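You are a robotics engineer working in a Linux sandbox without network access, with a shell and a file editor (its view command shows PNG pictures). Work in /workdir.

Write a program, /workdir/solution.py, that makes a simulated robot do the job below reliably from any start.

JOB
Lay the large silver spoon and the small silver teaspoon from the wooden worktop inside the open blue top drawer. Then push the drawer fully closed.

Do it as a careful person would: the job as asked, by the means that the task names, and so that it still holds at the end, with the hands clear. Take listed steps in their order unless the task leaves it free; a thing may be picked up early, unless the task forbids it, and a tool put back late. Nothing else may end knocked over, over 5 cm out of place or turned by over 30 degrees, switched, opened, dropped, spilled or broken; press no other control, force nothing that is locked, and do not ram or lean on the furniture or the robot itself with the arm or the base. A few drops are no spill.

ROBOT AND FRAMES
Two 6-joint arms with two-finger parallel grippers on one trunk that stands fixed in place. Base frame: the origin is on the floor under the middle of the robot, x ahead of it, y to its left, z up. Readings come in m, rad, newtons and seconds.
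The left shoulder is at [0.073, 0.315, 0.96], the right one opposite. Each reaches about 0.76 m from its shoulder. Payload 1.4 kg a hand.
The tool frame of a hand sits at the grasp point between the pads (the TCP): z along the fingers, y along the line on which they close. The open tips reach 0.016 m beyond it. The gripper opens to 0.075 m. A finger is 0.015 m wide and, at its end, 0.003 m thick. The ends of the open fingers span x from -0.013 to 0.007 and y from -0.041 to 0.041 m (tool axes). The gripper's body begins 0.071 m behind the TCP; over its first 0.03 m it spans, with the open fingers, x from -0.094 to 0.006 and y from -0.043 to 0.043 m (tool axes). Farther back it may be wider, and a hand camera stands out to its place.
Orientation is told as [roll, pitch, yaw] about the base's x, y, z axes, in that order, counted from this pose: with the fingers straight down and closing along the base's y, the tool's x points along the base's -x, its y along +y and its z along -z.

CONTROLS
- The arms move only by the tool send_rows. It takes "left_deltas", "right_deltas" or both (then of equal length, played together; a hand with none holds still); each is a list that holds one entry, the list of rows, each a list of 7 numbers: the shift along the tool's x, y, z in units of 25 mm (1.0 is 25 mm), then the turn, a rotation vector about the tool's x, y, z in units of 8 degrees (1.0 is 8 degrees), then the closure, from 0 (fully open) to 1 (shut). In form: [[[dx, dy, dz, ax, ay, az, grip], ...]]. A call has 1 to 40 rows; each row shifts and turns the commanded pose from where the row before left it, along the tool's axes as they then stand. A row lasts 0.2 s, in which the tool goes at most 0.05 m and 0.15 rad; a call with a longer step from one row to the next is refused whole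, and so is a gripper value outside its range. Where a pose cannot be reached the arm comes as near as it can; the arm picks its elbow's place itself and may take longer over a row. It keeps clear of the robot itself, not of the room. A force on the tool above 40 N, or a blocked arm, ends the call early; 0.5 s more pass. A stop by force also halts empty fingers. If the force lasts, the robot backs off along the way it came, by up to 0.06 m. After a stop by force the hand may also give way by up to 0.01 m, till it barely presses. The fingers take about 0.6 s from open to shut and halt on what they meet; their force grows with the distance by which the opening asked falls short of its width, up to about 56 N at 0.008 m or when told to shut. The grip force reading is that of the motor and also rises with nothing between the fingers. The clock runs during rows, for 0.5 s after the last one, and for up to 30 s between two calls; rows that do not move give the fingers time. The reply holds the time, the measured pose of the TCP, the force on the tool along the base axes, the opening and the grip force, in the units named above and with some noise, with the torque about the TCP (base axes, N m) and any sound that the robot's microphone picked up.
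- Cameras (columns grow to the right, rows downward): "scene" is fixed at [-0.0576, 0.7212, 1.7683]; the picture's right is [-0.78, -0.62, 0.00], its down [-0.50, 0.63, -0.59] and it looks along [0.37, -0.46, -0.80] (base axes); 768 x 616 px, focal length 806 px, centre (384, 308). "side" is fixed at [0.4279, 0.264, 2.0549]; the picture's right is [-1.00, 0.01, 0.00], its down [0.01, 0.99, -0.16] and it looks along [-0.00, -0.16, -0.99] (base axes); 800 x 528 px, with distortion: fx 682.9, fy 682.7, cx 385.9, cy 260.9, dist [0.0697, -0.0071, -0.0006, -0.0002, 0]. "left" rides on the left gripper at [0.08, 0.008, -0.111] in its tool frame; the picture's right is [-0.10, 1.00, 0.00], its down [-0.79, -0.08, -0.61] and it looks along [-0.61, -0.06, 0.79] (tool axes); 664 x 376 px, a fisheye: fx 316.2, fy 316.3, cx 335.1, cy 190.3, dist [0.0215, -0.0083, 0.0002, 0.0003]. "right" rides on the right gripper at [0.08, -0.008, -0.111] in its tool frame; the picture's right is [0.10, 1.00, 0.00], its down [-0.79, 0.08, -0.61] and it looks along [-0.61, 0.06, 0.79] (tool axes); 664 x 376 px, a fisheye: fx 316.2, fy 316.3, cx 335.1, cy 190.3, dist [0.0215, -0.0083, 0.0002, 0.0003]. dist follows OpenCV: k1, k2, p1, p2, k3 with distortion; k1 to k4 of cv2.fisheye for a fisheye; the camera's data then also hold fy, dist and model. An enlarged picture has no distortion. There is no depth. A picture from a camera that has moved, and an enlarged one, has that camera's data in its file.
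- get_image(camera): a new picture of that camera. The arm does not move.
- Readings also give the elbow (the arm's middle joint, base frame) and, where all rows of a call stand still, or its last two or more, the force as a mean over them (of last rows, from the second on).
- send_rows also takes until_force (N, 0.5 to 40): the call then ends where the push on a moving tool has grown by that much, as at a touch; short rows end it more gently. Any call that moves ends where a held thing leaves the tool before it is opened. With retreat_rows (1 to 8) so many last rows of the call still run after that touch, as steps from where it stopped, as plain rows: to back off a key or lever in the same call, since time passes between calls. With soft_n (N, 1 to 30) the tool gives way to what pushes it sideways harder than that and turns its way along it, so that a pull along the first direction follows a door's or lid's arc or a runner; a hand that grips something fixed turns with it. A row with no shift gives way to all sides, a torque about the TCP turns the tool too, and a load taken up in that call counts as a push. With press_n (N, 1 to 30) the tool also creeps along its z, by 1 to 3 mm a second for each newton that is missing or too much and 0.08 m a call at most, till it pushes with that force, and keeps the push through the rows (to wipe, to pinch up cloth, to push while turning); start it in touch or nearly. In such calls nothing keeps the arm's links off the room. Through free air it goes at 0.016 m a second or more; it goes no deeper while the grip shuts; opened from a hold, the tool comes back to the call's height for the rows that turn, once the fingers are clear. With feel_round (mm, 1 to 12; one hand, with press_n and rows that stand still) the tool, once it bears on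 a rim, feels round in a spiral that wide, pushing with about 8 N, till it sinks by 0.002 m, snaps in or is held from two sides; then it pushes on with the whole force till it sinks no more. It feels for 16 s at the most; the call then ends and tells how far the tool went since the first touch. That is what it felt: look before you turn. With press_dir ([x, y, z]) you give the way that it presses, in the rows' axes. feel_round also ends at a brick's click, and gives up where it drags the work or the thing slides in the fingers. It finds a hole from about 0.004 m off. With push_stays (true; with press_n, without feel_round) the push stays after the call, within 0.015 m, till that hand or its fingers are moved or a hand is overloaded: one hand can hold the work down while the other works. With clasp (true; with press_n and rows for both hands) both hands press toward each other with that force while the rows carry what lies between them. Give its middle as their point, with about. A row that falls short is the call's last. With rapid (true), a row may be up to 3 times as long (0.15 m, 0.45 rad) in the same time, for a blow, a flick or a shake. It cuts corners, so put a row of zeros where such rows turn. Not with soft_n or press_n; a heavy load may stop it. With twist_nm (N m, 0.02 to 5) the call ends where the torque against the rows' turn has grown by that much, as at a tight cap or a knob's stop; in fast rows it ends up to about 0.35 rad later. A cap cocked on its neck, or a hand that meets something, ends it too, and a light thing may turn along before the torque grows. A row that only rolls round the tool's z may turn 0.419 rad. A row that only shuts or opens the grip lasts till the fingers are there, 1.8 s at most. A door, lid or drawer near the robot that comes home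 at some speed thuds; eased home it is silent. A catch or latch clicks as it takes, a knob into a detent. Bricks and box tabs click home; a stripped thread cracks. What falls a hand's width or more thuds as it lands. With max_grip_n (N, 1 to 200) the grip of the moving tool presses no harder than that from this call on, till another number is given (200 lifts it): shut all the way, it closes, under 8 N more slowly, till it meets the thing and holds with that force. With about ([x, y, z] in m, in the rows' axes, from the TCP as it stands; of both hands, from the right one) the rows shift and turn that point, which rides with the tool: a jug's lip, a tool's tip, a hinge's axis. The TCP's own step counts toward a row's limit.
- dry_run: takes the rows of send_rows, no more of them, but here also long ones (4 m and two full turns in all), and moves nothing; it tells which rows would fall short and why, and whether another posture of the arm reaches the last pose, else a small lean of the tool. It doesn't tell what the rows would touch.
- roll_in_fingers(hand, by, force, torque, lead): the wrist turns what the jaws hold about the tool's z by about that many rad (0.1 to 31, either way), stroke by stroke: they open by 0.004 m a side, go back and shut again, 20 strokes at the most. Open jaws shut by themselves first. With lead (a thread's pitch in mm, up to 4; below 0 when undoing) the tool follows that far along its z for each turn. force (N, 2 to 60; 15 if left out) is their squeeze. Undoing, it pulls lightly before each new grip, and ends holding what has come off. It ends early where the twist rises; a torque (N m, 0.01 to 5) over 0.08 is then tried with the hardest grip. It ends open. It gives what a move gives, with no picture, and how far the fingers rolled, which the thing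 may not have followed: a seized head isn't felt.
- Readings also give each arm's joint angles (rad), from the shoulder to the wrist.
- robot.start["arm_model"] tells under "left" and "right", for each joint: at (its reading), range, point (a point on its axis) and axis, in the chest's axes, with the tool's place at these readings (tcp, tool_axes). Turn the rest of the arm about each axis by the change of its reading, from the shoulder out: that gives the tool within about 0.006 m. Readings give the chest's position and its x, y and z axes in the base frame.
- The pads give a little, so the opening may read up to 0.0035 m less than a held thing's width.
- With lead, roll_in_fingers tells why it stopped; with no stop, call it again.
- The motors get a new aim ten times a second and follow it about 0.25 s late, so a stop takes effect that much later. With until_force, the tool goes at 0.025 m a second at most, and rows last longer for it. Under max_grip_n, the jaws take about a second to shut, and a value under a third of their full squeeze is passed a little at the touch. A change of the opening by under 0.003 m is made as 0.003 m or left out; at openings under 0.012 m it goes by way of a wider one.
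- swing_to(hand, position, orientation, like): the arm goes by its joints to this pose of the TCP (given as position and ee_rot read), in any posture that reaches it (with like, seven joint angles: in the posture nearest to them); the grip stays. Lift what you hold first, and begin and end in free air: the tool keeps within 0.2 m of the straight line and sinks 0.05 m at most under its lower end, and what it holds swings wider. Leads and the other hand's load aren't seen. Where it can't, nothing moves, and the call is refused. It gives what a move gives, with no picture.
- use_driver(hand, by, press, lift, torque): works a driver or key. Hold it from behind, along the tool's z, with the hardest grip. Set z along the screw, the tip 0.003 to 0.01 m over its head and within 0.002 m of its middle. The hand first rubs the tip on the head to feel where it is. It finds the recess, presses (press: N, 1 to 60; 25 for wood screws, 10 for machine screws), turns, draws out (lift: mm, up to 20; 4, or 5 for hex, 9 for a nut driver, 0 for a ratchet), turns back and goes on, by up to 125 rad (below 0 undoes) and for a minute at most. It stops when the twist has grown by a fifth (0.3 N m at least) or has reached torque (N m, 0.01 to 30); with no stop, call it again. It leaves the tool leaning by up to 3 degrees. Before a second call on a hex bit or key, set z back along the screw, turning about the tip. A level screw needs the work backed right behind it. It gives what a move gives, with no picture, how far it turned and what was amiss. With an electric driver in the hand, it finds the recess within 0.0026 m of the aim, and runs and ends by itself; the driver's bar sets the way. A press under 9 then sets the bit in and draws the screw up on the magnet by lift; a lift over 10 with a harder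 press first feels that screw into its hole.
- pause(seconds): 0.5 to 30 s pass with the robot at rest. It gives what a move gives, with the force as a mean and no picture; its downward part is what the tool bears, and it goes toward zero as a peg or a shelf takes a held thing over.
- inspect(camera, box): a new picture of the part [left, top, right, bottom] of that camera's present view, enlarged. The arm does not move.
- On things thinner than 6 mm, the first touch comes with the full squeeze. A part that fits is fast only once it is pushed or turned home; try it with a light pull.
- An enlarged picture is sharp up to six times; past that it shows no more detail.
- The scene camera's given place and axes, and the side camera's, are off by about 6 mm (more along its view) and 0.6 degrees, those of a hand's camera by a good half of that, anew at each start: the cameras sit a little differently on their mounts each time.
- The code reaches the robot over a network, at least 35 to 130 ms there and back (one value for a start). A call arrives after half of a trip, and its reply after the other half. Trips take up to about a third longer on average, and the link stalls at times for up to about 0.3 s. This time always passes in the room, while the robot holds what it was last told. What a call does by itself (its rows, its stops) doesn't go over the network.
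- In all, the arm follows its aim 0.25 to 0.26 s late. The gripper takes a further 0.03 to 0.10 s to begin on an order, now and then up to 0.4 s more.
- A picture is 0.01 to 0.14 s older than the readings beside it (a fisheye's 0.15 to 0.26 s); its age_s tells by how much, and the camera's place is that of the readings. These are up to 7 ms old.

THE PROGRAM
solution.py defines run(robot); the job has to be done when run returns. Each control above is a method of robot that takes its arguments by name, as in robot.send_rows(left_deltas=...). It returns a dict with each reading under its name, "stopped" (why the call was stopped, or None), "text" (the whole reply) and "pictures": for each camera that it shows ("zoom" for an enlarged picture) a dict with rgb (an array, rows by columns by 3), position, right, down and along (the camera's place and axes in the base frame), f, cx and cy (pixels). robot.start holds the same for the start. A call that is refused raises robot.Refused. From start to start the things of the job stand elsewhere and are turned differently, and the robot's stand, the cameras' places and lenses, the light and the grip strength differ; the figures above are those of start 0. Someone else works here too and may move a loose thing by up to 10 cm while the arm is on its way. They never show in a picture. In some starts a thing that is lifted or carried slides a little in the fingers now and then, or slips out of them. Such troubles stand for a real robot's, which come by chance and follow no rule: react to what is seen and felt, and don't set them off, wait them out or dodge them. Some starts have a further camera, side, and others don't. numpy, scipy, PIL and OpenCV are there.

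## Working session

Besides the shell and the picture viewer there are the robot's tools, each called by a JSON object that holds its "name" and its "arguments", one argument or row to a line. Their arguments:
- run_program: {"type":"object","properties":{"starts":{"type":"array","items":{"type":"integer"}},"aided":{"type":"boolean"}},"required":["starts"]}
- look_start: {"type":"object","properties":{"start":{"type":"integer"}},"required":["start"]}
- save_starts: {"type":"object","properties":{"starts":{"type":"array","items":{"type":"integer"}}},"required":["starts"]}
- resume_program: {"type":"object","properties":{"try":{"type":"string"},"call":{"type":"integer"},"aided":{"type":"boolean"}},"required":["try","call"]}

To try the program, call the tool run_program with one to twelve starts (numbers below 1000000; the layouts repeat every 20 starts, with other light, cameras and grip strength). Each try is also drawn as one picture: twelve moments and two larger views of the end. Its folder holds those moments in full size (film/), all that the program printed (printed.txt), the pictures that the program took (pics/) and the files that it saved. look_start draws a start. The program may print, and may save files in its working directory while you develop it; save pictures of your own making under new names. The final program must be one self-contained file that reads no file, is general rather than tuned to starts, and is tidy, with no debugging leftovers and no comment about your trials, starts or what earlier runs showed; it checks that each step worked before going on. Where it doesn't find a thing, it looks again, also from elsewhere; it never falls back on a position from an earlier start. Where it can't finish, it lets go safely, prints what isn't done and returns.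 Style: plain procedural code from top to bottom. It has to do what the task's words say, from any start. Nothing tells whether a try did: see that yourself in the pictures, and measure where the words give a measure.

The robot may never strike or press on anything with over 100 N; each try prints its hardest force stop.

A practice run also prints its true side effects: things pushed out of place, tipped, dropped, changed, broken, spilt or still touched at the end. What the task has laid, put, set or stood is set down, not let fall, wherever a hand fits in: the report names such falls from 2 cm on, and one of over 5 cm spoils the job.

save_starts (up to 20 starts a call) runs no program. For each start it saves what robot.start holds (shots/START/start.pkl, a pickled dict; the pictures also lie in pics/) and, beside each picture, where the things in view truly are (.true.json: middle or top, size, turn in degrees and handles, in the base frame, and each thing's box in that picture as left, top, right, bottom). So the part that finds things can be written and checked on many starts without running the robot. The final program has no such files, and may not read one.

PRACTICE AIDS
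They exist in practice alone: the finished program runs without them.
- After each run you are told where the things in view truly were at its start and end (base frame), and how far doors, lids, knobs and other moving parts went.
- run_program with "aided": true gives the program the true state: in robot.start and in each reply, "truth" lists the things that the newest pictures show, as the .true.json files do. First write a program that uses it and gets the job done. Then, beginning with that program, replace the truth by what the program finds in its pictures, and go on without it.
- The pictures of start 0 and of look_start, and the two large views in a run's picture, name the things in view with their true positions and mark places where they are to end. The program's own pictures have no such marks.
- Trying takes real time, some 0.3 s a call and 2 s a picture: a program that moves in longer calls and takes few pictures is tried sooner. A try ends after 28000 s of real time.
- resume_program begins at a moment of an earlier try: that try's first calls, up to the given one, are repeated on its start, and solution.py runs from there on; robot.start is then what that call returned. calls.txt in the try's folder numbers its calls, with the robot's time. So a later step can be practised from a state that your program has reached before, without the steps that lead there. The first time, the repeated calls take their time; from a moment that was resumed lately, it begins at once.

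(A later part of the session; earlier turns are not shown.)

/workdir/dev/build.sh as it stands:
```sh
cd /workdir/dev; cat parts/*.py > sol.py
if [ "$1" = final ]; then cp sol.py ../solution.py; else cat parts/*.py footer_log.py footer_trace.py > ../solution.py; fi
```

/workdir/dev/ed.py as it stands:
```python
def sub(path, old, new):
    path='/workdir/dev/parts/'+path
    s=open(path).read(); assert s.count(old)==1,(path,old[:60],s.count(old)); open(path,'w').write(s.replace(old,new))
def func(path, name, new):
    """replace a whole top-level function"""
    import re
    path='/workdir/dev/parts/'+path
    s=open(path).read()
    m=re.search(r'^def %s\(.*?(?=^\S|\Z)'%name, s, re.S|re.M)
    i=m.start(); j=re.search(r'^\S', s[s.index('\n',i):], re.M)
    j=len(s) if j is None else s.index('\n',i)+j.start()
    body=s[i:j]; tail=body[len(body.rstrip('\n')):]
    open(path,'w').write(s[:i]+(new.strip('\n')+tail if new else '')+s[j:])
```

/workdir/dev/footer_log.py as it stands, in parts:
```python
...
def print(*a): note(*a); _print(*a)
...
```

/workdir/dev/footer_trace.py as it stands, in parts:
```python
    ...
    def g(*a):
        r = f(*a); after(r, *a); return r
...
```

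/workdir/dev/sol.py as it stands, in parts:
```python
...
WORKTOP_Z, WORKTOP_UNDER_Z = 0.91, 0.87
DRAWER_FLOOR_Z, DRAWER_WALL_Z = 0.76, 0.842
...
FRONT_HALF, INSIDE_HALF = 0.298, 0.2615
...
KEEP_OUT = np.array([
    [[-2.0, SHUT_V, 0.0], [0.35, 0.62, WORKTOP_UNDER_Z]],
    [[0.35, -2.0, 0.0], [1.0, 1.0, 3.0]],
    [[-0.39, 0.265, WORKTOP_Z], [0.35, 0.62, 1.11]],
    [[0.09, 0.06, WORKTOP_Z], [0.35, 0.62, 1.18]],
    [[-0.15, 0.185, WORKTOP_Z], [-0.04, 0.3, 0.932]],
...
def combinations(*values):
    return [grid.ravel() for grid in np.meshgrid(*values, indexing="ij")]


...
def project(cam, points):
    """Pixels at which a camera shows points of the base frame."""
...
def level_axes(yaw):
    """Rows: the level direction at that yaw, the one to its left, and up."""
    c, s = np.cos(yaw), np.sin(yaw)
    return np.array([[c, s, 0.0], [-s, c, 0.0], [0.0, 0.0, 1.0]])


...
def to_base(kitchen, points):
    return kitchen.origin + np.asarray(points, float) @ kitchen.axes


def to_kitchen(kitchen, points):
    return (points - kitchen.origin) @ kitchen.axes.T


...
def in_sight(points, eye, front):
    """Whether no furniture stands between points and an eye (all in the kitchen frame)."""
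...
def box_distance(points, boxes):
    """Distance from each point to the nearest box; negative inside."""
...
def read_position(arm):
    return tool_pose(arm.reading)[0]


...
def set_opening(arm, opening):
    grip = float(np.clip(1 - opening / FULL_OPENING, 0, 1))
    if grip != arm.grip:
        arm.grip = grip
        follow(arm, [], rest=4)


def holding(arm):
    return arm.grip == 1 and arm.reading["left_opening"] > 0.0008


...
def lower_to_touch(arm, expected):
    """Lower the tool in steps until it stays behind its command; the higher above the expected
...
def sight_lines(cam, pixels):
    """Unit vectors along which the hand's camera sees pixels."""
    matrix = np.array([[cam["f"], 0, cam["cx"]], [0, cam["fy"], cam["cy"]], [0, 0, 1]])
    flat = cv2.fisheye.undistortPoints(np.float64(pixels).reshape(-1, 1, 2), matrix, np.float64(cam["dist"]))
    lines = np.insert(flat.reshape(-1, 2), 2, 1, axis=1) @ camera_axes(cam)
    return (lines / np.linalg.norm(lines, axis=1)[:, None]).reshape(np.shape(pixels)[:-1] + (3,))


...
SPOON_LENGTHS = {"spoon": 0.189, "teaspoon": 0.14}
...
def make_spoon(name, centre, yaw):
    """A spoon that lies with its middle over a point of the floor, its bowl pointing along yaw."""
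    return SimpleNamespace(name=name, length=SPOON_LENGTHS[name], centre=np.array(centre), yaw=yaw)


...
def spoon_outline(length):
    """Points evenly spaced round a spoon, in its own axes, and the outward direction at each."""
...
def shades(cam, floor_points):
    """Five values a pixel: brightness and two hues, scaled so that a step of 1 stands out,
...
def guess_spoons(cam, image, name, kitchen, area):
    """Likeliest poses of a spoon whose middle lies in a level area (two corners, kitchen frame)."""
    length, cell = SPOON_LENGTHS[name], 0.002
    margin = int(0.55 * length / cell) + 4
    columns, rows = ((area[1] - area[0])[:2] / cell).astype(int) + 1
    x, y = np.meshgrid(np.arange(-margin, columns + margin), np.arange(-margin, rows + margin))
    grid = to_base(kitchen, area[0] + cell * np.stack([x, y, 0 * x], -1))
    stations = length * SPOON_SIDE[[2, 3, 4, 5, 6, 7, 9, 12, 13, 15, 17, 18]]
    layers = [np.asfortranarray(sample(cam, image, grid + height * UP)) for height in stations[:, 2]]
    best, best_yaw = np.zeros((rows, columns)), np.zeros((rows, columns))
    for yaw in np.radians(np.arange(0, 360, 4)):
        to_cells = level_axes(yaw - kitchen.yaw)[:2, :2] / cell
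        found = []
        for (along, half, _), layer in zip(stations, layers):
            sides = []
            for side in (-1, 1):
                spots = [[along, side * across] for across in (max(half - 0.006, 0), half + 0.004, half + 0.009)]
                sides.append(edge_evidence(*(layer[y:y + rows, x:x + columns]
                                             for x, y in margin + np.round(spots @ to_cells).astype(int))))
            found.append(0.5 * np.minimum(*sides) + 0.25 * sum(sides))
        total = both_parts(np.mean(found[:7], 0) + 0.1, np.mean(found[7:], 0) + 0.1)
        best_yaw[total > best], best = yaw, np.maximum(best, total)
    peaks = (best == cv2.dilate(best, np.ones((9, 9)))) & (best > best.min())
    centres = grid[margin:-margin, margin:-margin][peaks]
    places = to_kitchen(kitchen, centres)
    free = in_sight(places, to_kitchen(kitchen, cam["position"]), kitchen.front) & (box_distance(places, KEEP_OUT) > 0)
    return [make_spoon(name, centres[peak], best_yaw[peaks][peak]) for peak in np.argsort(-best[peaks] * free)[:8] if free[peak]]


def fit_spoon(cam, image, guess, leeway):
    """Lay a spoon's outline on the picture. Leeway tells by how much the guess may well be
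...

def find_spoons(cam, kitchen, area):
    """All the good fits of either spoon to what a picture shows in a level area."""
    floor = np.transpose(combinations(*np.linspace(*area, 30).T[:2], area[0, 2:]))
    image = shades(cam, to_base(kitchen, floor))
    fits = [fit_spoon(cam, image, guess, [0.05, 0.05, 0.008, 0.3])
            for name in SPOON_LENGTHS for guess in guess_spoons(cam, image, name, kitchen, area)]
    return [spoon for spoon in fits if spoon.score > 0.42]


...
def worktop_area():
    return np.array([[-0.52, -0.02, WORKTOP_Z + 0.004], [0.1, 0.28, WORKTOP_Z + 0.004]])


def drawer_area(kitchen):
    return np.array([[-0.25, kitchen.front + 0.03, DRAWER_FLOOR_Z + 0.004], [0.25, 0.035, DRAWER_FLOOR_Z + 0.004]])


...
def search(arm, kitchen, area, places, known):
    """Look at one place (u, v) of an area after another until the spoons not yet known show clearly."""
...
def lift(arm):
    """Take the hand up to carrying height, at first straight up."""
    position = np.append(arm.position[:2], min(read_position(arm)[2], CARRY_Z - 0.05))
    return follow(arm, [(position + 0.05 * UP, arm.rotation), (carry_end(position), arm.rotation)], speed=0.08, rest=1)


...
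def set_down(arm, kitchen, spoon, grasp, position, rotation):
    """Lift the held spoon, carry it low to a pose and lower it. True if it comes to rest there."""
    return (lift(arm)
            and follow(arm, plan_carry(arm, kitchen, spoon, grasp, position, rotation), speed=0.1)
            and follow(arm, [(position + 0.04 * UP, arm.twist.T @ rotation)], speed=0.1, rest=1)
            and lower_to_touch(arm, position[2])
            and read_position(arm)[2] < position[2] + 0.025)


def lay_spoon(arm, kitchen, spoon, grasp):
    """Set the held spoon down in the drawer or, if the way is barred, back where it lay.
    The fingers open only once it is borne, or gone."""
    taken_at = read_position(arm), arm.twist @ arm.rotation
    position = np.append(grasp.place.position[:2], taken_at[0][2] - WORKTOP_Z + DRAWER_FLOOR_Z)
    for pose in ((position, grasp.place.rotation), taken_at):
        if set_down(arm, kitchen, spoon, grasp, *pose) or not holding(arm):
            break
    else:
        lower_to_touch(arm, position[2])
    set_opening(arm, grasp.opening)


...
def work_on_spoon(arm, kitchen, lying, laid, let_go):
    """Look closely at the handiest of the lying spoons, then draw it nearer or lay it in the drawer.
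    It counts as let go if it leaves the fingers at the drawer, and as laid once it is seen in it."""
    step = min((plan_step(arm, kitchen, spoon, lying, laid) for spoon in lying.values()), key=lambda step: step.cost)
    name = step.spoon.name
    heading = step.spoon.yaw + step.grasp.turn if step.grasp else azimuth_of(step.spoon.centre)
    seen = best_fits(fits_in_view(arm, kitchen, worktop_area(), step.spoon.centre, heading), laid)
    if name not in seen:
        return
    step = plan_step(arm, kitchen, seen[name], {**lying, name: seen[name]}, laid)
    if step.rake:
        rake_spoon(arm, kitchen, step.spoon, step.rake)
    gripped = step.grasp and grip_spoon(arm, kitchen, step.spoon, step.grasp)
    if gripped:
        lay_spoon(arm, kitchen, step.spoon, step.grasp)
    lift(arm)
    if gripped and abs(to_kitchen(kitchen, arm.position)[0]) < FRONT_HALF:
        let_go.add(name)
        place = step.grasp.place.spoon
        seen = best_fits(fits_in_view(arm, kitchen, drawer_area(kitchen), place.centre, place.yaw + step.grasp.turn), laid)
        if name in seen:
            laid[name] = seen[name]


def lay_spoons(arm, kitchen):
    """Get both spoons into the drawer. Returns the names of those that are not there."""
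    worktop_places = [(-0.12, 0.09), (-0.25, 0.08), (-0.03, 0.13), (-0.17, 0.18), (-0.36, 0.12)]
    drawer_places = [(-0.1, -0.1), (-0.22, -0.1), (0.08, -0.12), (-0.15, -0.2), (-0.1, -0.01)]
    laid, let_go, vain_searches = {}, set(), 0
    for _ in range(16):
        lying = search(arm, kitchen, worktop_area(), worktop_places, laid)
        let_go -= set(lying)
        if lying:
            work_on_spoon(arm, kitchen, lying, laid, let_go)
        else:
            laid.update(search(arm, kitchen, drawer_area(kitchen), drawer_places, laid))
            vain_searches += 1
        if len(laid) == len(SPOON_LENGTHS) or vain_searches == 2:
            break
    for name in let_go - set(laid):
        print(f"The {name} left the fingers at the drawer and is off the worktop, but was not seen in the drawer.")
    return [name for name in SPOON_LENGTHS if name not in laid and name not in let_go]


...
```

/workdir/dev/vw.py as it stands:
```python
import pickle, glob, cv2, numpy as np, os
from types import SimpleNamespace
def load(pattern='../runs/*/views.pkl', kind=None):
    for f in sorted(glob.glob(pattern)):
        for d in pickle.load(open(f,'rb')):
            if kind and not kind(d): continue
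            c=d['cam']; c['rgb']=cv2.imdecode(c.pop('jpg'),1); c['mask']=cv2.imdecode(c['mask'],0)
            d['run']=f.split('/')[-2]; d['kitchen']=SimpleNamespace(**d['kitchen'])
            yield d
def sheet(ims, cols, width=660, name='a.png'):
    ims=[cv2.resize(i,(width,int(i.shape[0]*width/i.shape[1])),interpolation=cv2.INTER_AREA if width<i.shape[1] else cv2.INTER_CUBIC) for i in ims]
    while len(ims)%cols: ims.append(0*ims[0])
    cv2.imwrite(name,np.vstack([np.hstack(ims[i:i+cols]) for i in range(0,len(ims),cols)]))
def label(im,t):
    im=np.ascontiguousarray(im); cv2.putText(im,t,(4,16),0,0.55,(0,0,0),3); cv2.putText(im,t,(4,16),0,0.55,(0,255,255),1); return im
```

View /workdir/dev/a.png

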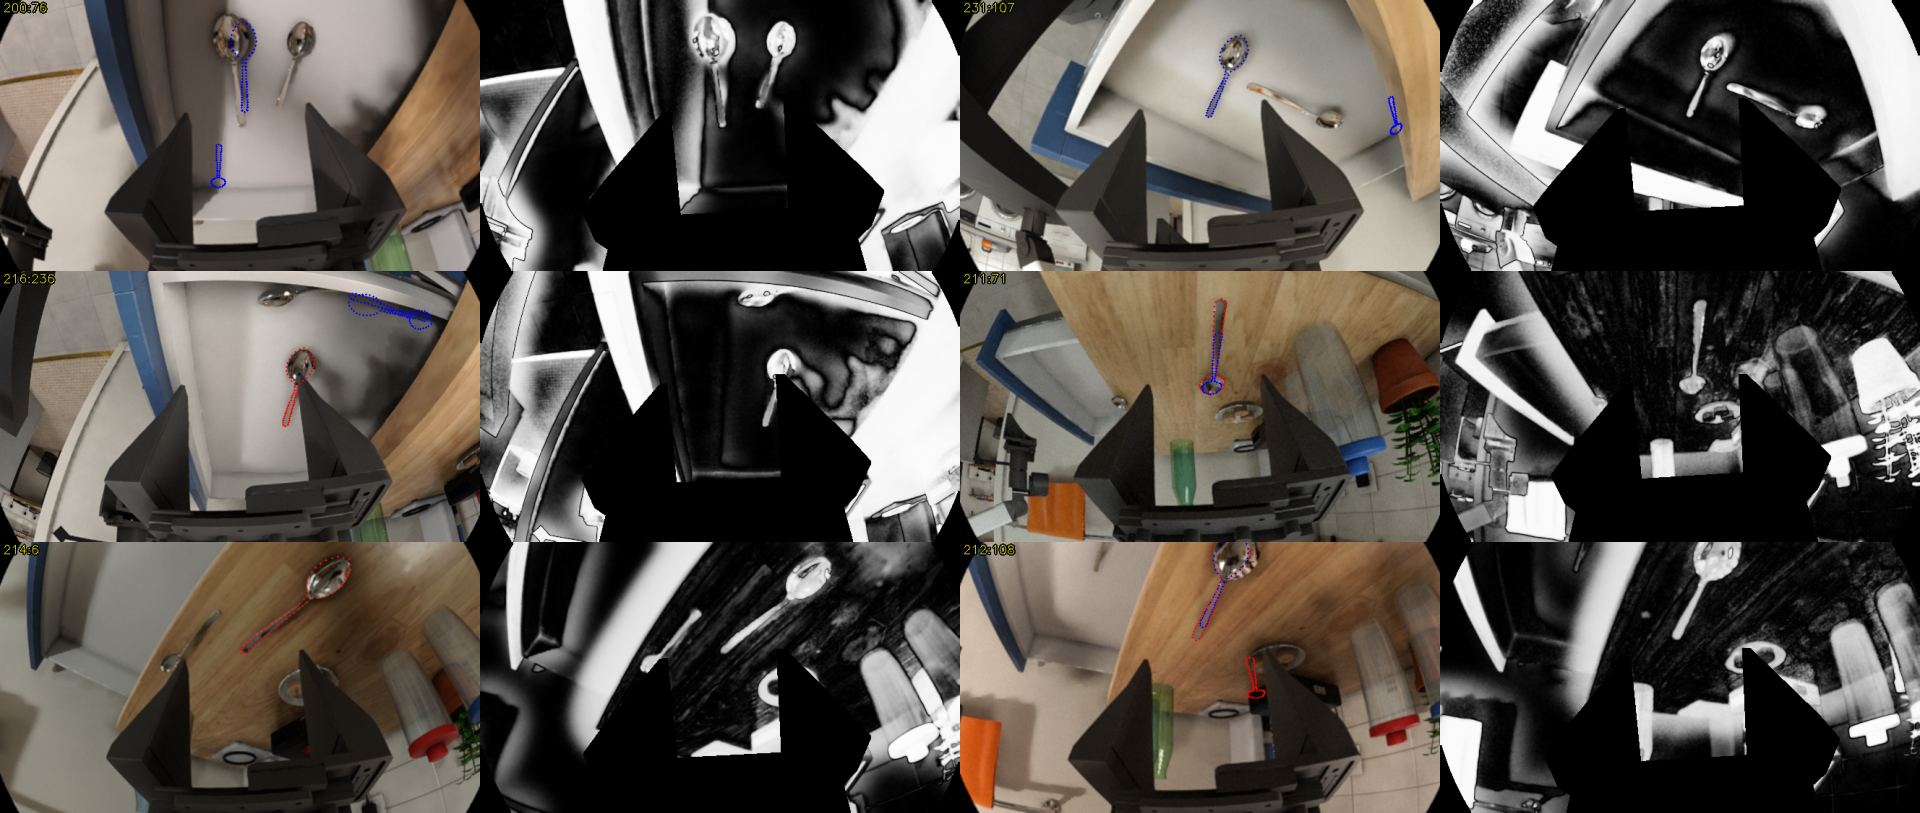

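```bash
cd /workdir/dev; cat > t_tr.py <<'E'
from sol import *
from vw import load,sheet,label
import sys
ims=[]
for spec in sys.argv[1:]:
  run,n=spec.split(':')
  for d in load('../runs/*%s/views.pkl'%run,lambda d:d['n']==int(n) and d['kind']=='find'):
    K=d['kitchen']; top=d['area'][0,2]>0.85; area=worktop_area() if top else drawer_area(K); cam=d['cam']
    floor = np.transpose(combinations(*np.linspace(*area, 30).T[:2], area[0, 2:]))
    image = shades(cam, to_base(K, floor))
    im=cam['rgb'][:,:,::-1].copy()
    for name in SPOON_LENGTHS:
        t=d['truth'][name]; g=make_spoon(name,[*t['centre'][:2],area[0,2]],np.radians(t['yaw']))
        s=fit_spoon(cam,image,g,[0.05,0.05,0.008,0.3])
        print(spec,name,np.round(to_kitchen(K,g.centre),3),np.round(to_kitchen(K,s.centre),3),'%.2f (%.2f %.2f %.2f)'%(s.score,s.end,s.stem,s.bowl))
        print('   guesses',[np.round(to_kitchen(K,q.centre)[:2],2).tolist() for q in guess_spoons(cam,image,name,K,area)])
        for x,c in((g,(0,255,0)),(s,(0,0,255))):
          for q in project(cam, x.centre + spoon_outline(x.length)[0] @ level_axes(x.yaw))[::2]:
            if np.abs(q).max() < 5000: cv2.circle(im, tuple(np.int32(np.round(q))), 1, c, -1)
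    ims+= [label(im,spec)]
sheet(ims,2,900)
E
python3 t_tr.py 200:76 231:107
```

```text
200:76 spoon [-0.032 -0.164  0.764] [-0.039 -0.158  0.771] 0.35 (0.30 0.12 0.56)
   guesses [[-0.03, -0.17], [-0.04, -0.1], [-0.04, -0.18], [-0.04, -0.16], [-0.05, -0.09], [0.14, -0.18], [0.16, -0.19], [-0.0, -0.18]]
200:76 teaspoon [-0.053 -0.096  0.764] [-0.058 -0.094  0.769] 0.43 (0.29 0.36 0.55)
   guesses [[-0.05, -0.16], [0.19, -0.18], [-0.06, -0.09], [0.16, -0.18], [-0.07, -0.17], [-0.04, -0.15], [-0.07, -0.09], [-0.01, -0.15]]
231:107 spoon [-0.008 -0.112  0.764] [-0.016 -0.107  0.766] 0.52 (0.67 0.42 0.47)
   guesses [[0.08, 0.03], [0.13, 0.03], [0.06, 0.03], [0.19, 0.03], [-0.25, -0.25], [0.12, 0.03], [0.04, 0.03], [0.03, 0.03]]
231:107 teaspoon [-0.128 -0.156  0.764] [-0.135 -0.152  0.767] 0.69 (0.72 0.68 0.66)
   guesses [[-0.13, -0.15], [-0.24, -0.21], [-0.24, -0.24], [0.01, -0.11], [-0.24, -0.22], [0.18, 0.02], [0.2, 0.02], [0.16, 0.02]]
```

View /workdir/dev/a.png

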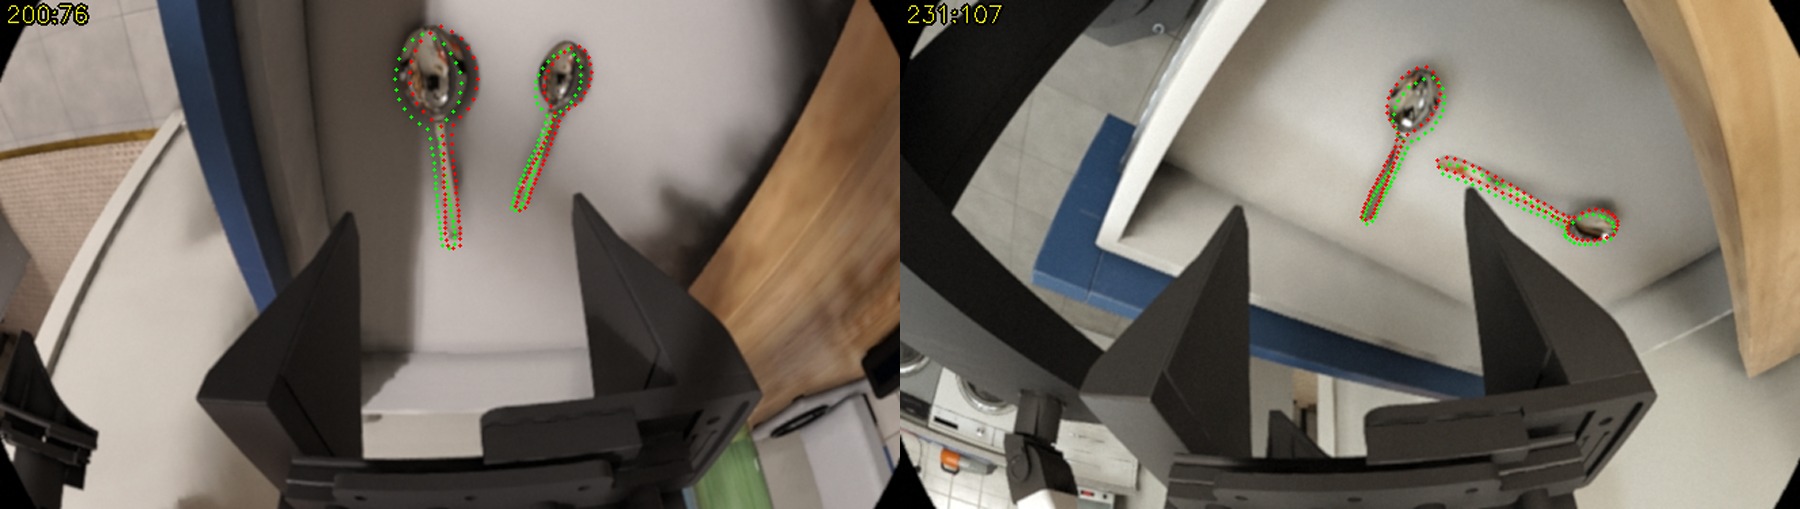

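```bash
cd /workdir/dev; python3 - <<'E'
from ed import *
sub('40_spoon.py','''    places = to_kitchen(kitchen, centres)
    free = in_sight(places, to_kitchen(kitchen, cam["position"]), kitchen.front) & (box_distance(places, KEEP_OUT) > 0)
    return [make_spoon(name, centres[peak], best_yaw[peaks][peak]) for peak in np.argsort(-best[peaks] * free)[:8] if free[peak]]
''','''    free = box_distance(to_kitchen(kitchen, centres), KEEP_OUT) > 0
    order = np.argsort(-best[peaks][free])[:8]
    return [make_spoon(name, centre, yaw) for centre, yaw in zip(centres[free][order], best_yaw[peaks][free][order])]
''')
sub('40_spoon.py','''def find_spoons(cam, kitchen, area):
    """All the good fits of either spoon to what a picture shows in a level area."""
''','''def level_mask(cam, kitchen, height):
    """1 where a picture sees down to a height without furniture in the way."""
    rows, columns = cam["mask"].shape
    lines = sight_lines(cam, np.dstack(np.meshgrid(np.arange(2, columns, 4), np.arange(2, rows, 4))))
    points = cam["position"] + lines * (height - cam["position"][2]) / np.minimum(lines[..., 2:], -0.01)
    clear = in_sight(to_kitchen(kitchen, points), to_kitchen(kitchen, cam["position"]), kitchen.front)
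    return cv2.resize(cv2.erode(clear.astype(np.uint8), np.ones((3, 3))), (columns, rows)) * cam["mask"]


def find_spoons(cam, kitchen, area):
    """All the good fits of either spoon to what a picture shows in a level area."""
    cam = {**cam, "mask": level_mask(cam, kitchen, area[0, 2] + 0.01)}
''')
func('60_job.py','lay_spoon','''
def lay_spoon(arm, kitchen, spoon, grasp):
    """Set the held spoon down in the drawer or, if the way is barred, back where it lay.
    True if it stayed in the fingers until the drawer's floor bore it."""
    taken_at = read_position(arm), arm.twist @ arm.rotation
    position = np.append(grasp.place.position[:2], taken_at[0][2] - WORKTOP_Z + DRAWER_FLOOR_Z)
    on_floor = set_down(arm, kitchen, spoon, grasp, position, grasp.place.rotation)
    if not on_floor and holding(arm) and not set_down(arm, kitchen, spoon, grasp, *taken_at) and holding(arm):
        lower_to_touch(arm, position[2])
    set_opening(arm, grasp.opening)
    return on_floor
''')
sub('60_job.py','''            and read_position(arm)[2] < position[2] + 0.025)''','''            and holding(arm) and read_position(arm)[2] < position[2] + 0.025)''')
sub('60_job.py','''    if gripped:
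        lay_spoon(arm, kitchen, step.spoon, step.grasp)
    lift(arm)
    if gripped and abs(to_kitchen(kitchen, arm.position)[0]) < FRONT_HALF:
        let_go.add(name)
        place''','''    on_floor = gripped and lay_spoon(arm, kitchen, step.spoon, step.grasp)
    if gripped and abs(to_kitchen(kitchen, arm.position)[0]) < FRONT_HALF:
        let_go.add(name)
    lift(arm)
    if on_floor:
        place''')
sub('60_job.py','''        if lying:
            work_on_spoon(arm, kitchen, lying, laid, let_go)
        else:
            laid.update(search(arm, kitchen, drawer_area(kitchen), drawer_places, laid))
            vain_searches += 1
''','''        if not lying or let_go - set(laid):
            laid.update(search(arm, kitchen, drawer_area(kitchen), drawer_places, {**laid, **lying}))
        if lying:
            work_on_spoon(arm, kitchen, lying, laid, let_go)
        else:
            vain_searches += 1
''')
E
sh build.sh
cat > t_dr.py <<'E'
import os; os.environ['OMP_NUM_THREADS']='1'
import sol,sys; from sol import *
cv2.setNumThreads(1)
from vw import load
steps=eval(sys.argv[1]); sol.PLAIN_STEPS=steps
T=[];F=[]
for d in load('../runs/01[34]*/views.pkl',lambda d:d['kind']=='find' and d['area'][0,2]<0.8):
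    K=d['kitchen']; area=drawer_area(K); cam=d['cam']
    cam = {**cam, "mask": level_mask(cam, K, area[0, 2] + 0.01)}
    floor = np.transpose(combinations(*np.linspace(*area, 30).T[:2], area[0, 2:]))
    image = shades(cam, to_base(K, floor))
    fits = [fit_spoon(cam, image, g, [0.05, 0.05, 0.008, 0.3]) for name in SPOON_LENGTHS for g in guess_spoons(cam, image, name, K, area)]
    tr={n:np.array(t['centre']) for n,t in d['truth'].items() if n in SPOON_LENGTHS and t['centre'][2]<0.85}
    for n,c in tr.items(): T.append(max([s.score for s in fits if s.name==n and np.linalg.norm((s.centre-c)[:2])<0.02]+[0]))
    F.append(max([s.score for s in fits if all(np.linalg.norm((s.centre-c)[:2])>0.06 for c in tr.values())]+[0]))
print(steps,'true',np.sort(np.round(np.array(T)*100).astype(int)).tolist(),'false',np.sort(np.round(np.array(F)*100).astype(int))[::-1][:6].tolist())
E
(python3 t_dr.py "(0.14,0.08,0.06)"; python3 t_dr.py "(0.28,0.08,0.06)") & (python3 t_dr.py "(0.2,0.08,0.06)";python3 t_dr.py "(0.2,0.05,0.04)"); wait
```

```text
(0.14, 0.08, 0.06) true [0, 0, 0, 0, 0, 0, 0, 0, 0, 21, 35, 37, 38, 43, 47, 48, 49, 52, 53, 53, 53, 54, 56, 56, 56, 56, 56, 56, 57, 57, 57, 58, 59, 60, 64, 64, 65, 66, 66, 67, 69, 70, 71, 72, 73] false [43, 40, 35, 35, 33, 33]
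(0.2, 0.08, 0.06) true [0, 0, 0, 0, 0, 0, 0, 0, 0, 19, 36, 38, 38, 42, 46, 48, 49, 51, 52, 53, 54, 54, 54, 55, 56, 56, 56, 56, 56, 57, 57, 57, 59, 61, 61, 65, 65, 65, 66, 66, 67, 68, 68, 70, 73] false [34, 27, 27, 27, 25, 25]
(0.28, 0.08, 0.06) true [0, 0, 0, 0, 0, 0, 0, 0, 7, 35, 37, 38, 38, 40, 40, 48, 48, 51, 52, 52, 53, 54, 54, 55, 56, 56, 56, 56, 56, 57, 58, 58, 58, 59, 61, 61, 64, 64, 66, 66, 66, 66, 68, 70, 74] false [24, 22, 21, 21, 20, 19]
(0.2, 0.05, 0.04) true [0, 0, 0, 0, 0, 0, 0, 0, 0, 40, 41, 42, 46, 47, 48, 57, 59, 59, 60, 60, 61, 61, 61, 61, 61, 62, 63, 63, 63, 64, 64, 65, 66, 67, 68, 69, 69, 70, 70, 71, 73, 73, 73, 73, 76] false [40, 37, 36, 34, 34, 32]
```

```bash
cd /workdir/dev; (python3 t_dr.py "(0.3,0.05,0.04)") & (python3 t_dr.py "(0.3,0.06,0.045)"); wait; sed -i 's/(0.14, 0.08, 0.06)/(0.3, 0.055, 0.04)/' parts/40_spoon.py; sh build.sh
cat > summ.py <<'E'
import sys,glob,re
for f in sorted(glob.glob('/workdir/runs/%s/trace.txt'%sys.argv[1])):
    L=open(f).read().split('\n'); print('==',f.split('/')[-2], L[-2][:150])
    for l in L:
        if 'stopped' in l or 'reach' in l: print('   ',re.sub(r'lag\[.*?\] F\[.*?\]','',l)[:170])
        m=re.match(r'TRACK (\w+).* s(\d\.\d\d)\(.*err\[(.*?)\]',l)
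        if m:
            e=max(abs(int(x)) for x in m.group(3).split()); s=float(m.group(2))
            if (e>20 and s>0.15) or (e<=20 and s<(0.42 if m.group(1)=='hover' else 0.15)): print('   ',l[:150])
        m=re.match(r'EVENT (grip_spoon|set_down|push_home) False',l)
        if m: print('   ',l[:130])
        if l.startswith('FIND'):
            for m in re.finditer(r'(spo|tea) k\[[^\]]*\] y[\d.]+ s[\d.]+\([^)]*\) err\[(.*?)\]',l):
                if max(abs(int(x)) for x in m.group(2).split())>25: print('    FALSE',l[:12],m.group(0))
E
```

```text
(0.3, 0.05, 0.04) true [0, 0, 0, 0, 0, 0, 0, 0, 8, 39, 41, 45, 48, 48, 50, 57, 59, 59, 60, 61, 62, 62, 62, 62, 62, 63, 63, 63, 64, 65, 66, 66, 67, 67, 69, 69, 70, 70, 70, 72, 73, 73, 73, 75, 77] false [32, 31, 30, 28, 28, 26]
(0.3, 0.06, 0.045) true [0, 0, 0, 0, 0, 0, 0, 0, 0, 30, 38, 40, 43, 44, 47, 55, 55, 56, 57, 59, 59, 59, 60, 60, 61, 61, 61, 62, 62, 62, 62, 63, 63, 64, 66, 66, 68, 69, 70, 70, 70, 72, 72, 73, 76] false [30, 28, 28, 27, 25, 25]
```

{"name": "run_program", "arguments": {
  "starts": [216,201,202,203,204,205,206,207,208,215],
  "aided": true
}}

```text
start 216: the program ran to its end; ended at 270 s after 138 calls; force stops 0; side effects: none; picture: runs/015_start216/film.png
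truly, at the start (base frame, m): spoon middle [0.632, 0.187, 0.919], turned 121.0 degrees; top shake counter drawer inside top [0.64, 0.027, 0.76], turned -45.0 degrees; teaspoon middle [0.476, 0.262, 0.917], turned 60.0 degrees; top shake counter drawer middle [0.593, -0.02, 0.778], slid to 0.32 (shut 0.0, open 0.475); gym towel middle [0.543, -0.465, 1.132], its own corners [[0.639, -0.363, 1.019], [0.444, -0.546, 1.032], [0.455, -0.564, 1.026], [0.645, -0.38, 1.037]], 12% lying open; shaker cup middle [0.622, 0.481, 0.985], turned 135.0 degrees; whey tablet middle [0.73, 0.281, 0.922], turned 135.0 degrees; shaker lid middle [0.622, 0.481, 1.077], turned 135.0 degrees; whey tablet middle [0.74, 0.243, 0.922], turned -175.0 degrees; whey tablet dish middle [0.746, 0.265, 0.917], turned 135.0 degrees
truly, at the end (base frame, m): spoon middle [0.714, 0.22, 0.769], turned 95.0 degrees; teaspoon middle [0.776, 0.212, 0.767], turned -57.0 degrees; top shake counter drawer middle [0.819, 0.206, 0.778], slid to -0.0 (shut 0.0, open 0.475); gym towel middle [0.543, -0.465, 1.132], its own corners [[0.639, -0.363, 1.019], [0.444, -0.546, 1.032], [0.455, -0.564, 1.026], [0.645, -0.38, 1.037]], 12% lying open
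truly, parts that move: top shake counter drawer slides from 0 (shut) to 475 (open) mm: 320 at the start, 0 to 320 on the way, -0 at the end; shake mixer power switch slides from 0 (shut) to 16 (open) mm: 0 at the start, 0 to 0 on the way, 0 at the end; second shake counter drawer slides from 0 (shut) to 475 (open) mm: 0 at the start, 0 to 0 on the way, 0 at the end; third shake counter drawer slides from 0 (shut) to 475 (open) mm: 0 at the start, 0 to 0 on the way, 0 at the end
Done: both spoons lie in the drawer and it is shut.
grip- grip+ set_- grip+ set_+ rake grip+ set_+ push+ calls 138 t 270.4

start 201: the program ran to its end; ended at 152 s after 77 calls; force stops 0; side effects: none; picture: runs/015_start201/film.png
truly, at the start (base frame, m): spoon middle [0.598, 0.363, 0.919], turned 130.0 degrees; top shake counter drawer inside top [0.64, 0.168, 0.76], turned -45.0 degrees; teaspoon middle [0.577, 0.266, 0.917], turned -34.0 degrees; top shake counter drawer middle [0.593, 0.121, 0.778], slid to 0.32 (shut 0.0, open 0.475); gym towel middle [0.543, -0.324, 1.132], its own corners [[0.639, -0.222, 1.019], [0.444, -0.405, 1.032], [0.455, -0.423, 1.026], [0.645, -0.238, 1.037]], 12% lying open; shaker cup middle [0.622, 0.622, 0.985], turned 135.0 degrees
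truly, at the end (base frame, m): spoon middle [0.736, 0.337, 0.769], turned 133.0 degrees; teaspoon middle [0.788, 0.367, 0.767], turned -46.0 degrees; top shake counter drawer middle [0.819, 0.347, 0.778], slid to 0.0 (shut 0.0, open 0.475); gym towel middle [0.543, -0.324, 1.132], its own corners [[0.639, -0.222, 1.019], [0.444, -0.405, 1.032], [0.455, -0.423, 1.026], [0.645, -0.238, 1.037]], 12% lying open
truly, parts that move: top shake counter drawer slides from 0 (shut) to 475 (open) mm: 320 at the start, 0 to 320 on the way, 0 at the end; shake mixer power switch slides from 0 (shut) to 16 (open) mm: 0 at the start, 0 to 0 on the way, 0 at the end; second shake counter drawer slides from 0 (shut) to 475 (open) mm: 0 at the start, 0 to 0 on the way, 0 at the end; third shake counter drawer slides from 0 (shut) to 475 (open) mm: 0 at the start, 0 to 0 on the way, 0 at the end
Done: both spoons lie in the drawer and it is shut.
grip+ set_+ grip+ set_+ push+ calls 77 t 151.6

start 202: the program ran to its end; ended at 160 s after 79 calls; force stops 0; side effects: none; picture: runs/015_start202/film.png
truly, at the start (base frame, m): spoon middle [0.546, 0.273, 0.919], turned 163.0 degrees; top shake counter drawer inside top [0.64, 0.027, 0.76], turned -45.0 degrees; teaspoon middle [0.553, 0.136, 0.917], turned 135.0 degrees; top shake counter drawer middle [0.593, -0.02, 0.778], slid to 0.32 (shut 0.0, open 0.475); gym towel middle [0.543, -0.465, 1.132], its own corners [[0.639, -0.363, 1.019], [0.444, -0.546, 1.032], [0.455, -0.564, 1.026], [0.645, -0.38, 1.037]], 12% lying open; shaker cup middle [0.622, 0.481, 0.985], turned 135.0 degrees; shaker lid middle [0.622, 0.481, 1.077], turned 135.0 degrees
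truly, at the end (base frame, m): spoon middle [0.749, 0.264, 0.769], turned 135.0 degrees; teaspoon middle [0.732, 0.191, 0.767], turned 134.0 degrees; top shake counter drawer middle [0.819, 0.206, 0.778], slid to -0.0 (shut 0.0, open 0.475); gym towel middle [0.543, -0.465, 1.132], its own corners [[0.639, -0.363, 1.019], [0.444, -0.546, 1.032], [0.455, -0.564, 1.026], [0.645, -0.38, 1.037]], 12% lying open
truly, parts that move: top shake counter drawer slides from 0 (shut) to 475 (open) mm: 320 at the start, 0 to 320.1 on the way, -0 at the end; shake mixer power switch slides from 0 (shut) to 16 (open) mm: 0 at the start, 0 to 0 on the way, 0 at the end; second shake counter drawer slides from 0 (shut) to 475 (open) mm: 0 at the start, 0 to 0 on the way, 0 at the end; third shake counter drawer slides from 0 (shut) to 475 (open) mm: 0 at the start, 0 to 0 on the way, 0 at the end
Done: both spoons lie in the drawer and it is shut.
grip+ set_+ grip+ set_+ push+ calls 79 t 160.1

start 203: the program ran to its end; ended at 184 s after 97 calls; force stops 0; side effects: none; picture: runs/015_start203/film.png
truly, at the start (base frame, m): spoon middle [0.634, 0.229, 0.919], turned 146.0 degrees; top shake counter drawer inside top [0.64, 0.027, 0.76], turned -45.0 degrees; teaspoon middle [0.648, 0.104, 0.917], turned -47.0 degrees; top shake counter drawer middle [0.593, -0.02, 0.778], slid to 0.32 (shut 0.0, open 0.475); gym towel middle [0.543, -0.465, 1.132], its own corners [[0.639, -0.363, 1.019], [0.444, -0.546, 1.032], [0.455, -0.564, 1.026], [0.645, -0.38, 1.037]], 12% lying open; shaker cup middle [0.622, 0.481, 0.985], turned 135.0 degrees; whey tablet middle [0.73, 0.281, 0.922], turned 135.0 degrees; shaker lid middle [0.622, 0.481, 1.077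], turned 135.0 degrees; whey tablet middle [0.74, 0.243, 0.922], turned -175.0 degrees; whey tablet dish middle [0.746, 0.265, 0.917], turned 135.0 degrees
truly, at the end (base frame, m): spoon middle [0.743, 0.197, 0.769], turned 134.0 degrees; teaspoon middle [0.797, 0.237, 0.767], turned -31.0 degrees; top shake counter drawer middle [0.819, 0.206, 0.778], slid to -0.0 (shut 0.0, open 0.475); gym towel middle [0.543, -0.465, 1.132], its own corners [[0.639, -0.363, 1.019], [0.444, -0.546, 1.032], [0.455, -0.564, 1.026], [0.645, -0.38, 1.037]], 12% lying open
truly, parts that move: top shake counter drawer slides from 0 (shut) to 475 (open) mm: 320 at the start, 0 to 320.2 on the way, -0 at the end; shake mixer power switch slides from 0 (shut) to 16 (open) mm: 0 at the start, 0 to 0 on the way, 0 at the end; shake mixer cup holder turns from 0 (shut) to 360 (open) degrees: -0 at the start, -0 to -0 on the way, -0 at the end
Done: both spoons lie in the drawer and it is shut.
grip- grip+ set_+ grip+ set_+ push+ calls 97 t 183.9

start 204: the program ran to its end; ended at 163 s after 80 calls; force stops 0; side effects: none; picture: runs/015_start204/film.png
truly, at the start (base frame, m): spoon middle [0.576, 0.387, 0.919], turned -63.0 degrees; top shake counter drawer inside top [0.64, 0.168, 0.76], turned -45.0 degrees; teaspoon middle [0.553, 0.277, 0.917], turned 135.0 degrees; top shake counter drawer middle [0.593, 0.121, 0.778], slid to 0.32 (shut 0.0, open 0.475); gym towel middle [0.543, -0.324, 1.132], its own corners [[0.639, -0.222, 1.019], [0.444, -0.405, 1.032], [0.455, -0.423, 1.026], [0.645, -0.238, 1.037]], 12% lying open; shaker cup middle [0.622, 0.622, 0.985], turned 135.0 degrees
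truly, at the end (base frame, m): spoon middle [0.786, 0.276, 0.768], turned -62.0 degrees; teaspoon middle [0.775, 0.388, 0.767], turned 134.0 degrees; top shake counter drawer middle [0.819, 0.347, 0.778], slid to 0.0 (shut 0.0, open 0.475); gym towel middle [0.543, -0.324, 1.132], its own corners [[0.639, -0.222, 1.019], [0.444, -0.405, 1.032], [0.455, -0.423, 1.026], [0.645, -0.238, 1.037]], 12% lying open
truly, parts that move: top shake counter drawer slides from 0 (shut) to 475 (open) mm: 320 at the start, 0 to 320 on the way, 0 at the end; shake mixer power switch slides from 0 (shut) to 16 (open) mm: 0 at the start, 0 to 0 on the way, 0 at the end; second shake counter drawer slides from 0 (shut) to 475 (open) mm: 0 at the start, 0 to 0 on the way, 0 at the end; third shake counter drawer slides from 0 (shut) to 475 (open) mm: 0 at the start, 0 to 0 on the way, 0 at the end
Done: both spoons lie in the drawer and it is shut.
grip+ set_+ grip+ set_+ push+ calls 80 t 162.9

start 205: the program ran to its end; ended at 155 s after 82 calls; force stops 0; side effects: none; picture: runs/015_start205/film.png
truly, at the start (base frame, m): spoon middle [0.547, 0.227, 0.919], turned 128.0 degrees; top shake counter drawer inside top [0.64, 0.027, 0.76], turned -45.0 degrees; teaspoon middle [0.553, 0.136, 0.917], turned 135.0 degrees; top shake counter drawer middle [0.593, -0.02, 0.778], slid to 0.32 (shut 0.0, open 0.475); gym towel middle [0.543, -0.465, 1.132], its own corners [[0.639, -0.363, 1.019], [0.444, -0.546, 1.032], [0.455, -0.564, 1.026], [0.645, -0.38, 1.037]], 12% lying open; shaker cup middle [0.622, 0.481, 0.985], turned 135.0 degrees; whey tablet middle [0.73, 0.281, 0.922], turned 135.0 degrees; shaker lid middle [0.622, 0.481, 1.077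], turned 135.0 degrees; whey tablet middle [0.74, 0.243, 0.922], turned -175.0 degrees; whey tablet dish middle [0.746, 0.265, 0.917], turned 135.0 degrees
truly, at the end (base frame, m): spoon middle [0.76, 0.251, 0.769], turned 134.0 degrees; teaspoon middle [0.749, 0.185, 0.767], turned 135.0 degrees; top shake counter drawer middle [0.819, 0.206, 0.778], slid to -0.0 (shut 0.0, open 0.475); gym towel middle [0.543, -0.465, 1.132], its own corners [[0.639, -0.363, 1.019], [0.444, -0.546, 1.032], [0.455, -0.564, 1.026], [0.645, -0.38, 1.037]], 12% lying open
truly, parts that move: top shake counter drawer slides from 0 (shut) to 475 (open) mm: 320 at the start, 0 to 320.1 on the way, -0 at the end; shake mixer power switch slides from 0 (shut) to 16 (open) mm: 0 at the start, 0 to 0 on the way, 0 at the end; second shake counter drawer slides from 0 (shut) to 475 (open) mm: 0 at the start, 0 to 0 on the way, 0 at the end; third shake counter drawer slides from 0 (shut) to 475 (open) mm: 0 at the start, 0 to 0 on the way, 0 at the end
Done: both spoons lie in the drawer and it is shut.
grip+ set_+ grip+ set_+ push+ calls 82 t 155.3

start 206: the program ran to its end; ended at 160 s after 78 calls; force stops 0; side effects: teaspoon was dropped, not set down; picture: runs/015_start206/film.png
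truly, at the start (base frame, m): spoon middle [0.553, 0.279, 0.919], turned 150.0 degrees; top shake counter drawer inside top [0.604, 0.062, 0.76], turned -45.0 degrees; teaspoon middle [0.538, 0.166, 0.917], turned -31.0 degrees; top shake counter drawer middle [0.557, 0.015, 0.778], slid to 0.32 (shut 0.0, open 0.475); gym towel middle [0.508, -0.43, 1.132], its own corners [[0.603, -0.328, 1.019], [0.409, -0.511, 1.032], [0.42, -0.529, 1.026], [0.61, -0.344, 1.037]], 12% lying open; shaker cup middle [0.587, 0.516, 0.985], turned 135.0 degrees; shaker lid middle [0.587, 0.516, 1.077], turned 135.0 degrees; shaker cup middle [0.672, 0.46, 0.985], turned 135.0 degrees; shaker lid middle [0.672, 0.46, 1.077], turned 135.0 degrees
truly, at the end (base frame, m): spoon middle [0.718, 0.192, 0.769], turned 154.0 degrees; teaspoon middle [0.697, 0.27, 0.767], turned 170.0 degrees; top shake counter drawer middle [0.784, 0.241, 0.778], slid to -0.0 (shut 0.0, open 0.475); gym towel middle [0.508, -0.43, 1.132], its own corners [[0.603, -0.328, 1.019], [0.409, -0.511, 1.032], [0.42, -0.529, 1.026], [0.61, -0.344, 1.037]], 12% lying open
truly, parts that move: top shake counter drawer slides from 0 (shut) to 475 (open) mm: 320 at the start, 0 to 320 on the way, -0 at the end; shake mixer power switch slides from 0 (shut) to 16 (open) mm: 0 at the start, 0 to 0 on the way, 0 at the end; second shake counter drawer slides from 0 (shut) to 475 (open) mm: 0 at the start, 0 to 0 on the way, 0 at the end; third shake counter drawer slides from 0 (shut) to 475 (open) mm: 0 at the start, 0 to 0 on the way, 0 at the end
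Done: both spoons lie in the drawer and it is shut.
grip+ set_- grip+ set_+ push+ calls 78 t 160.3

start 207: the program ran to its end; ended at 159 s after 84 calls; force stops 0; side effects: none; picture: runs/015_start207/film.png
truly, at the start (base frame, m): spoon middle [0.623, 0.346, 0.919], turned 137.0 degrees; top shake counter drawer inside top [0.64, 0.168, 0.76], turned -45.0 degrees; teaspoon middle [0.553, 0.277, 0.917], turned 135.0 degrees; top shake counter drawer middle [0.593, 0.121, 0.778], slid to 0.32 (shut 0.0, open 0.475); gym towel middle [0.543, -0.324, 1.132], its own corners [[0.639, -0.222, 1.019], [0.444, -0.405, 1.032], [0.455, -0.423, 1.026], [0.645, -0.238, 1.037]], 12% lying open; shaker cup middle [0.622, 0.622, 0.985], turned 135.0 degrees
truly, at the end (base frame, m): spoon middle [0.522, 0.098, 0.768], turned 135.0 degrees; top shake counter drawer inside top [0.64, 0.168, 0.76], turned -45.0 degrees; teaspoon middle [0.566, 0.149, 0.767], turned 135.0 degrees; top shake counter drawer middle [0.593, 0.121, 0.778], slid to 0.32 (shut 0.0, open 0.475); gym towel middle [0.543, -0.324, 1.132], its own corners [[0.639, -0.222, 1.019], [0.444, -0.405, 1.032], [0.455, -0.423, 1.026], [0.645, -0.238, 1.037]], 12% lying open
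truly, parts that move: top shake counter drawer slides from 0 (shut) to 475 (open) mm: 320 at the start, 320 to 320 on the way, 320 at the end; shake mixer power switch slides from 0 (shut) to 16 (open) mm: 0 at the start, 0 to 0 on the way, 0 at the end; third shake counter drawer slides from 0 (shut) to 475 (open) mm: 0 at the start, 0 to 0 on the way, 0 at the end; shake mixer cup holder turns from 0 (shut) to 360 (open) degrees: -0 at the start, -0 to -0 on the way, -0 at the end
Not done: both spoons lie in the drawer, but it could not be pushed shut.
grip- grip+ set_+ grip+ set_+ calls 84 t 159.2

start 208: the program ran to its end; ended at 180 s after 89 calls; force stops 0; side effects: none; picture: runs/015_start208/film.png
truly, at the start (base frame, m): spoon middle [0.525, 0.194, 0.919], turned 127.0 degrees; top shake counter drawer inside top [0.604, 0.062, 0.76], turned -45.0 degrees; teaspoon middle [0.535, 0.281, 0.917], turned -41.0 degrees; top shake counter drawer middle [0.557, 0.015, 0.778], slid to 0.32 (shut 0.0, open 0.475); gym towel middle [0.508, -0.43, 1.132], its own corners [[0.603, -0.328, 1.019], [0.409, -0.511, 1.032], [0.42, -0.529, 1.026], [0.61, -0.344, 1.037]], 12% lying open; shaker cup middle [0.587, 0.516, 0.985], turned 135.0 degrees; whey tablet middle [0.694, 0.317, 0.922], turned 135.0 degrees; whey tablet middle [0.705, 0.278, 0.922], turned -175.0 degrees; whey tablet dish middle [0.711, 0.301, 0.917], turned 135.0 degrees; shaker lid middle [0.587, 0.516, 1.077], turned 135.0 degrees; shaker cup middle [0.672, 0.46, 0.985], turned 135.0 degrees; whey tablet middle [0.733, 0.307, 0.922], turned -125.0 degrees
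truly, at the end (base frame, m): spoon middle [0.67, 0.285, 0.769], turned 105.0 degrees; teaspoon middle [0.739, 0.257, 0.767], turned -67.0 degrees; top shake counter drawer middle [0.784, 0.241, 0.778], slid to -0.0 (shut 0.0, open 0.475); gym towel middle [0.508, -0.43, 1.132], its own corners [[0.603, -0.328, 1.019], [0.409, -0.511, 1.032], [0.42, -0.529, 1.026], [0.61, -0.344, 1.037]], 12% lying open
truly, parts that move: top shake counter drawer slides from 0 (shut) to 475 (open) mm: 320 at the start, 0 to 320.2 on the way, -0 at the end; shake mixer power switch slides from 0 (shut) to 16 (open) mm: 0 at the start, 0 to 0 on the way, 0 at the end; shake mixer cup holder turns from 0 (shut) to 360 (open) degrees: -0 at the start, -0 to -0 on the way, -0 at the end; second shake counter drawer slides from 0 (shut) to 475 (open) mm: 0 at the start, 0 to 0 on the way, 0 at the end; third shake counter drawer slides from 0 (shut) to 475 (open) mm: 0 at the start, 0 to 0 on the way, 0 at the end
Done: both spoons lie in the drawer and it is shut.
grip- grip+ set_+ grip+ set_+ push+ calls 89 t 179.7

start 215: the program ran to its end; ended at 156 s after 76 calls; force stops 0; side effects: none; picture: runs/015_start215/film.png
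truly, at the start (base frame, m): spoon middle [0.65, 0.194, 0.919], turned -45.0 degrees; top shake counter drawer inside top [0.71, 0.027, 0.76], turned -45.0 degrees; teaspoon middle [0.623, 0.136, 0.917], turned 135.0 degrees; top shake counter drawer middle [0.663, -0.02, 0.778], slid to 0.32 (shut 0.0, open 0.475); gym towel middle [0.614, -0.465, 1.132], its own corners [[0.709, -0.363, 1.019], [0.515, -0.546, 1.032], [0.526, -0.564, 1.026], [0.716, -0.38, 1.037]], 12% lying open; shaker cup middle [0.693, 0.481, 0.985], turned 135.0 degrees
truly, at the end (base frame, m): spoon middle [0.876, 0.183, 0.768], turned -45.0 degrees; teaspoon middle [0.782, 0.202, 0.767], turned 123.0 degrees; top shake counter drawer middle [0.89, 0.206, 0.778], slid to -0.0 (shut 0.0, open 0.475); gym towel middle [0.614, -0.465, 1.132], its own corners [[0.709, -0.363, 1.019], [0.515, -0.546, 1.032], [0.526, -0.564, 1.026], [0.716, -0.38, 1.037]], 12% lying open
truly, parts that move: top shake counter drawer slides from 0 (shut) to 475 (open) mm: 320 at the start, 0 to 320 on the way, -0 at the end; shake mixer power switch slides from 0 (shut) to 16 (open) mm: 0 at the start, 0 to 0 on the way, 0 at the end; second shake counter drawer slides from 0 (shut) to 475 (open) mm: 0 at the start, 0 to 0 on the way, 0 at the end; third shake counter drawer slides from 0 (shut) to 475 (open) mm: 0 at the start, 0 to 0 on the way, 0 at the end
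Done: both spoons lie in the drawer and it is shut.
grip+ set_+ grip+ set_+ push+ calls 76 t 156.2
```

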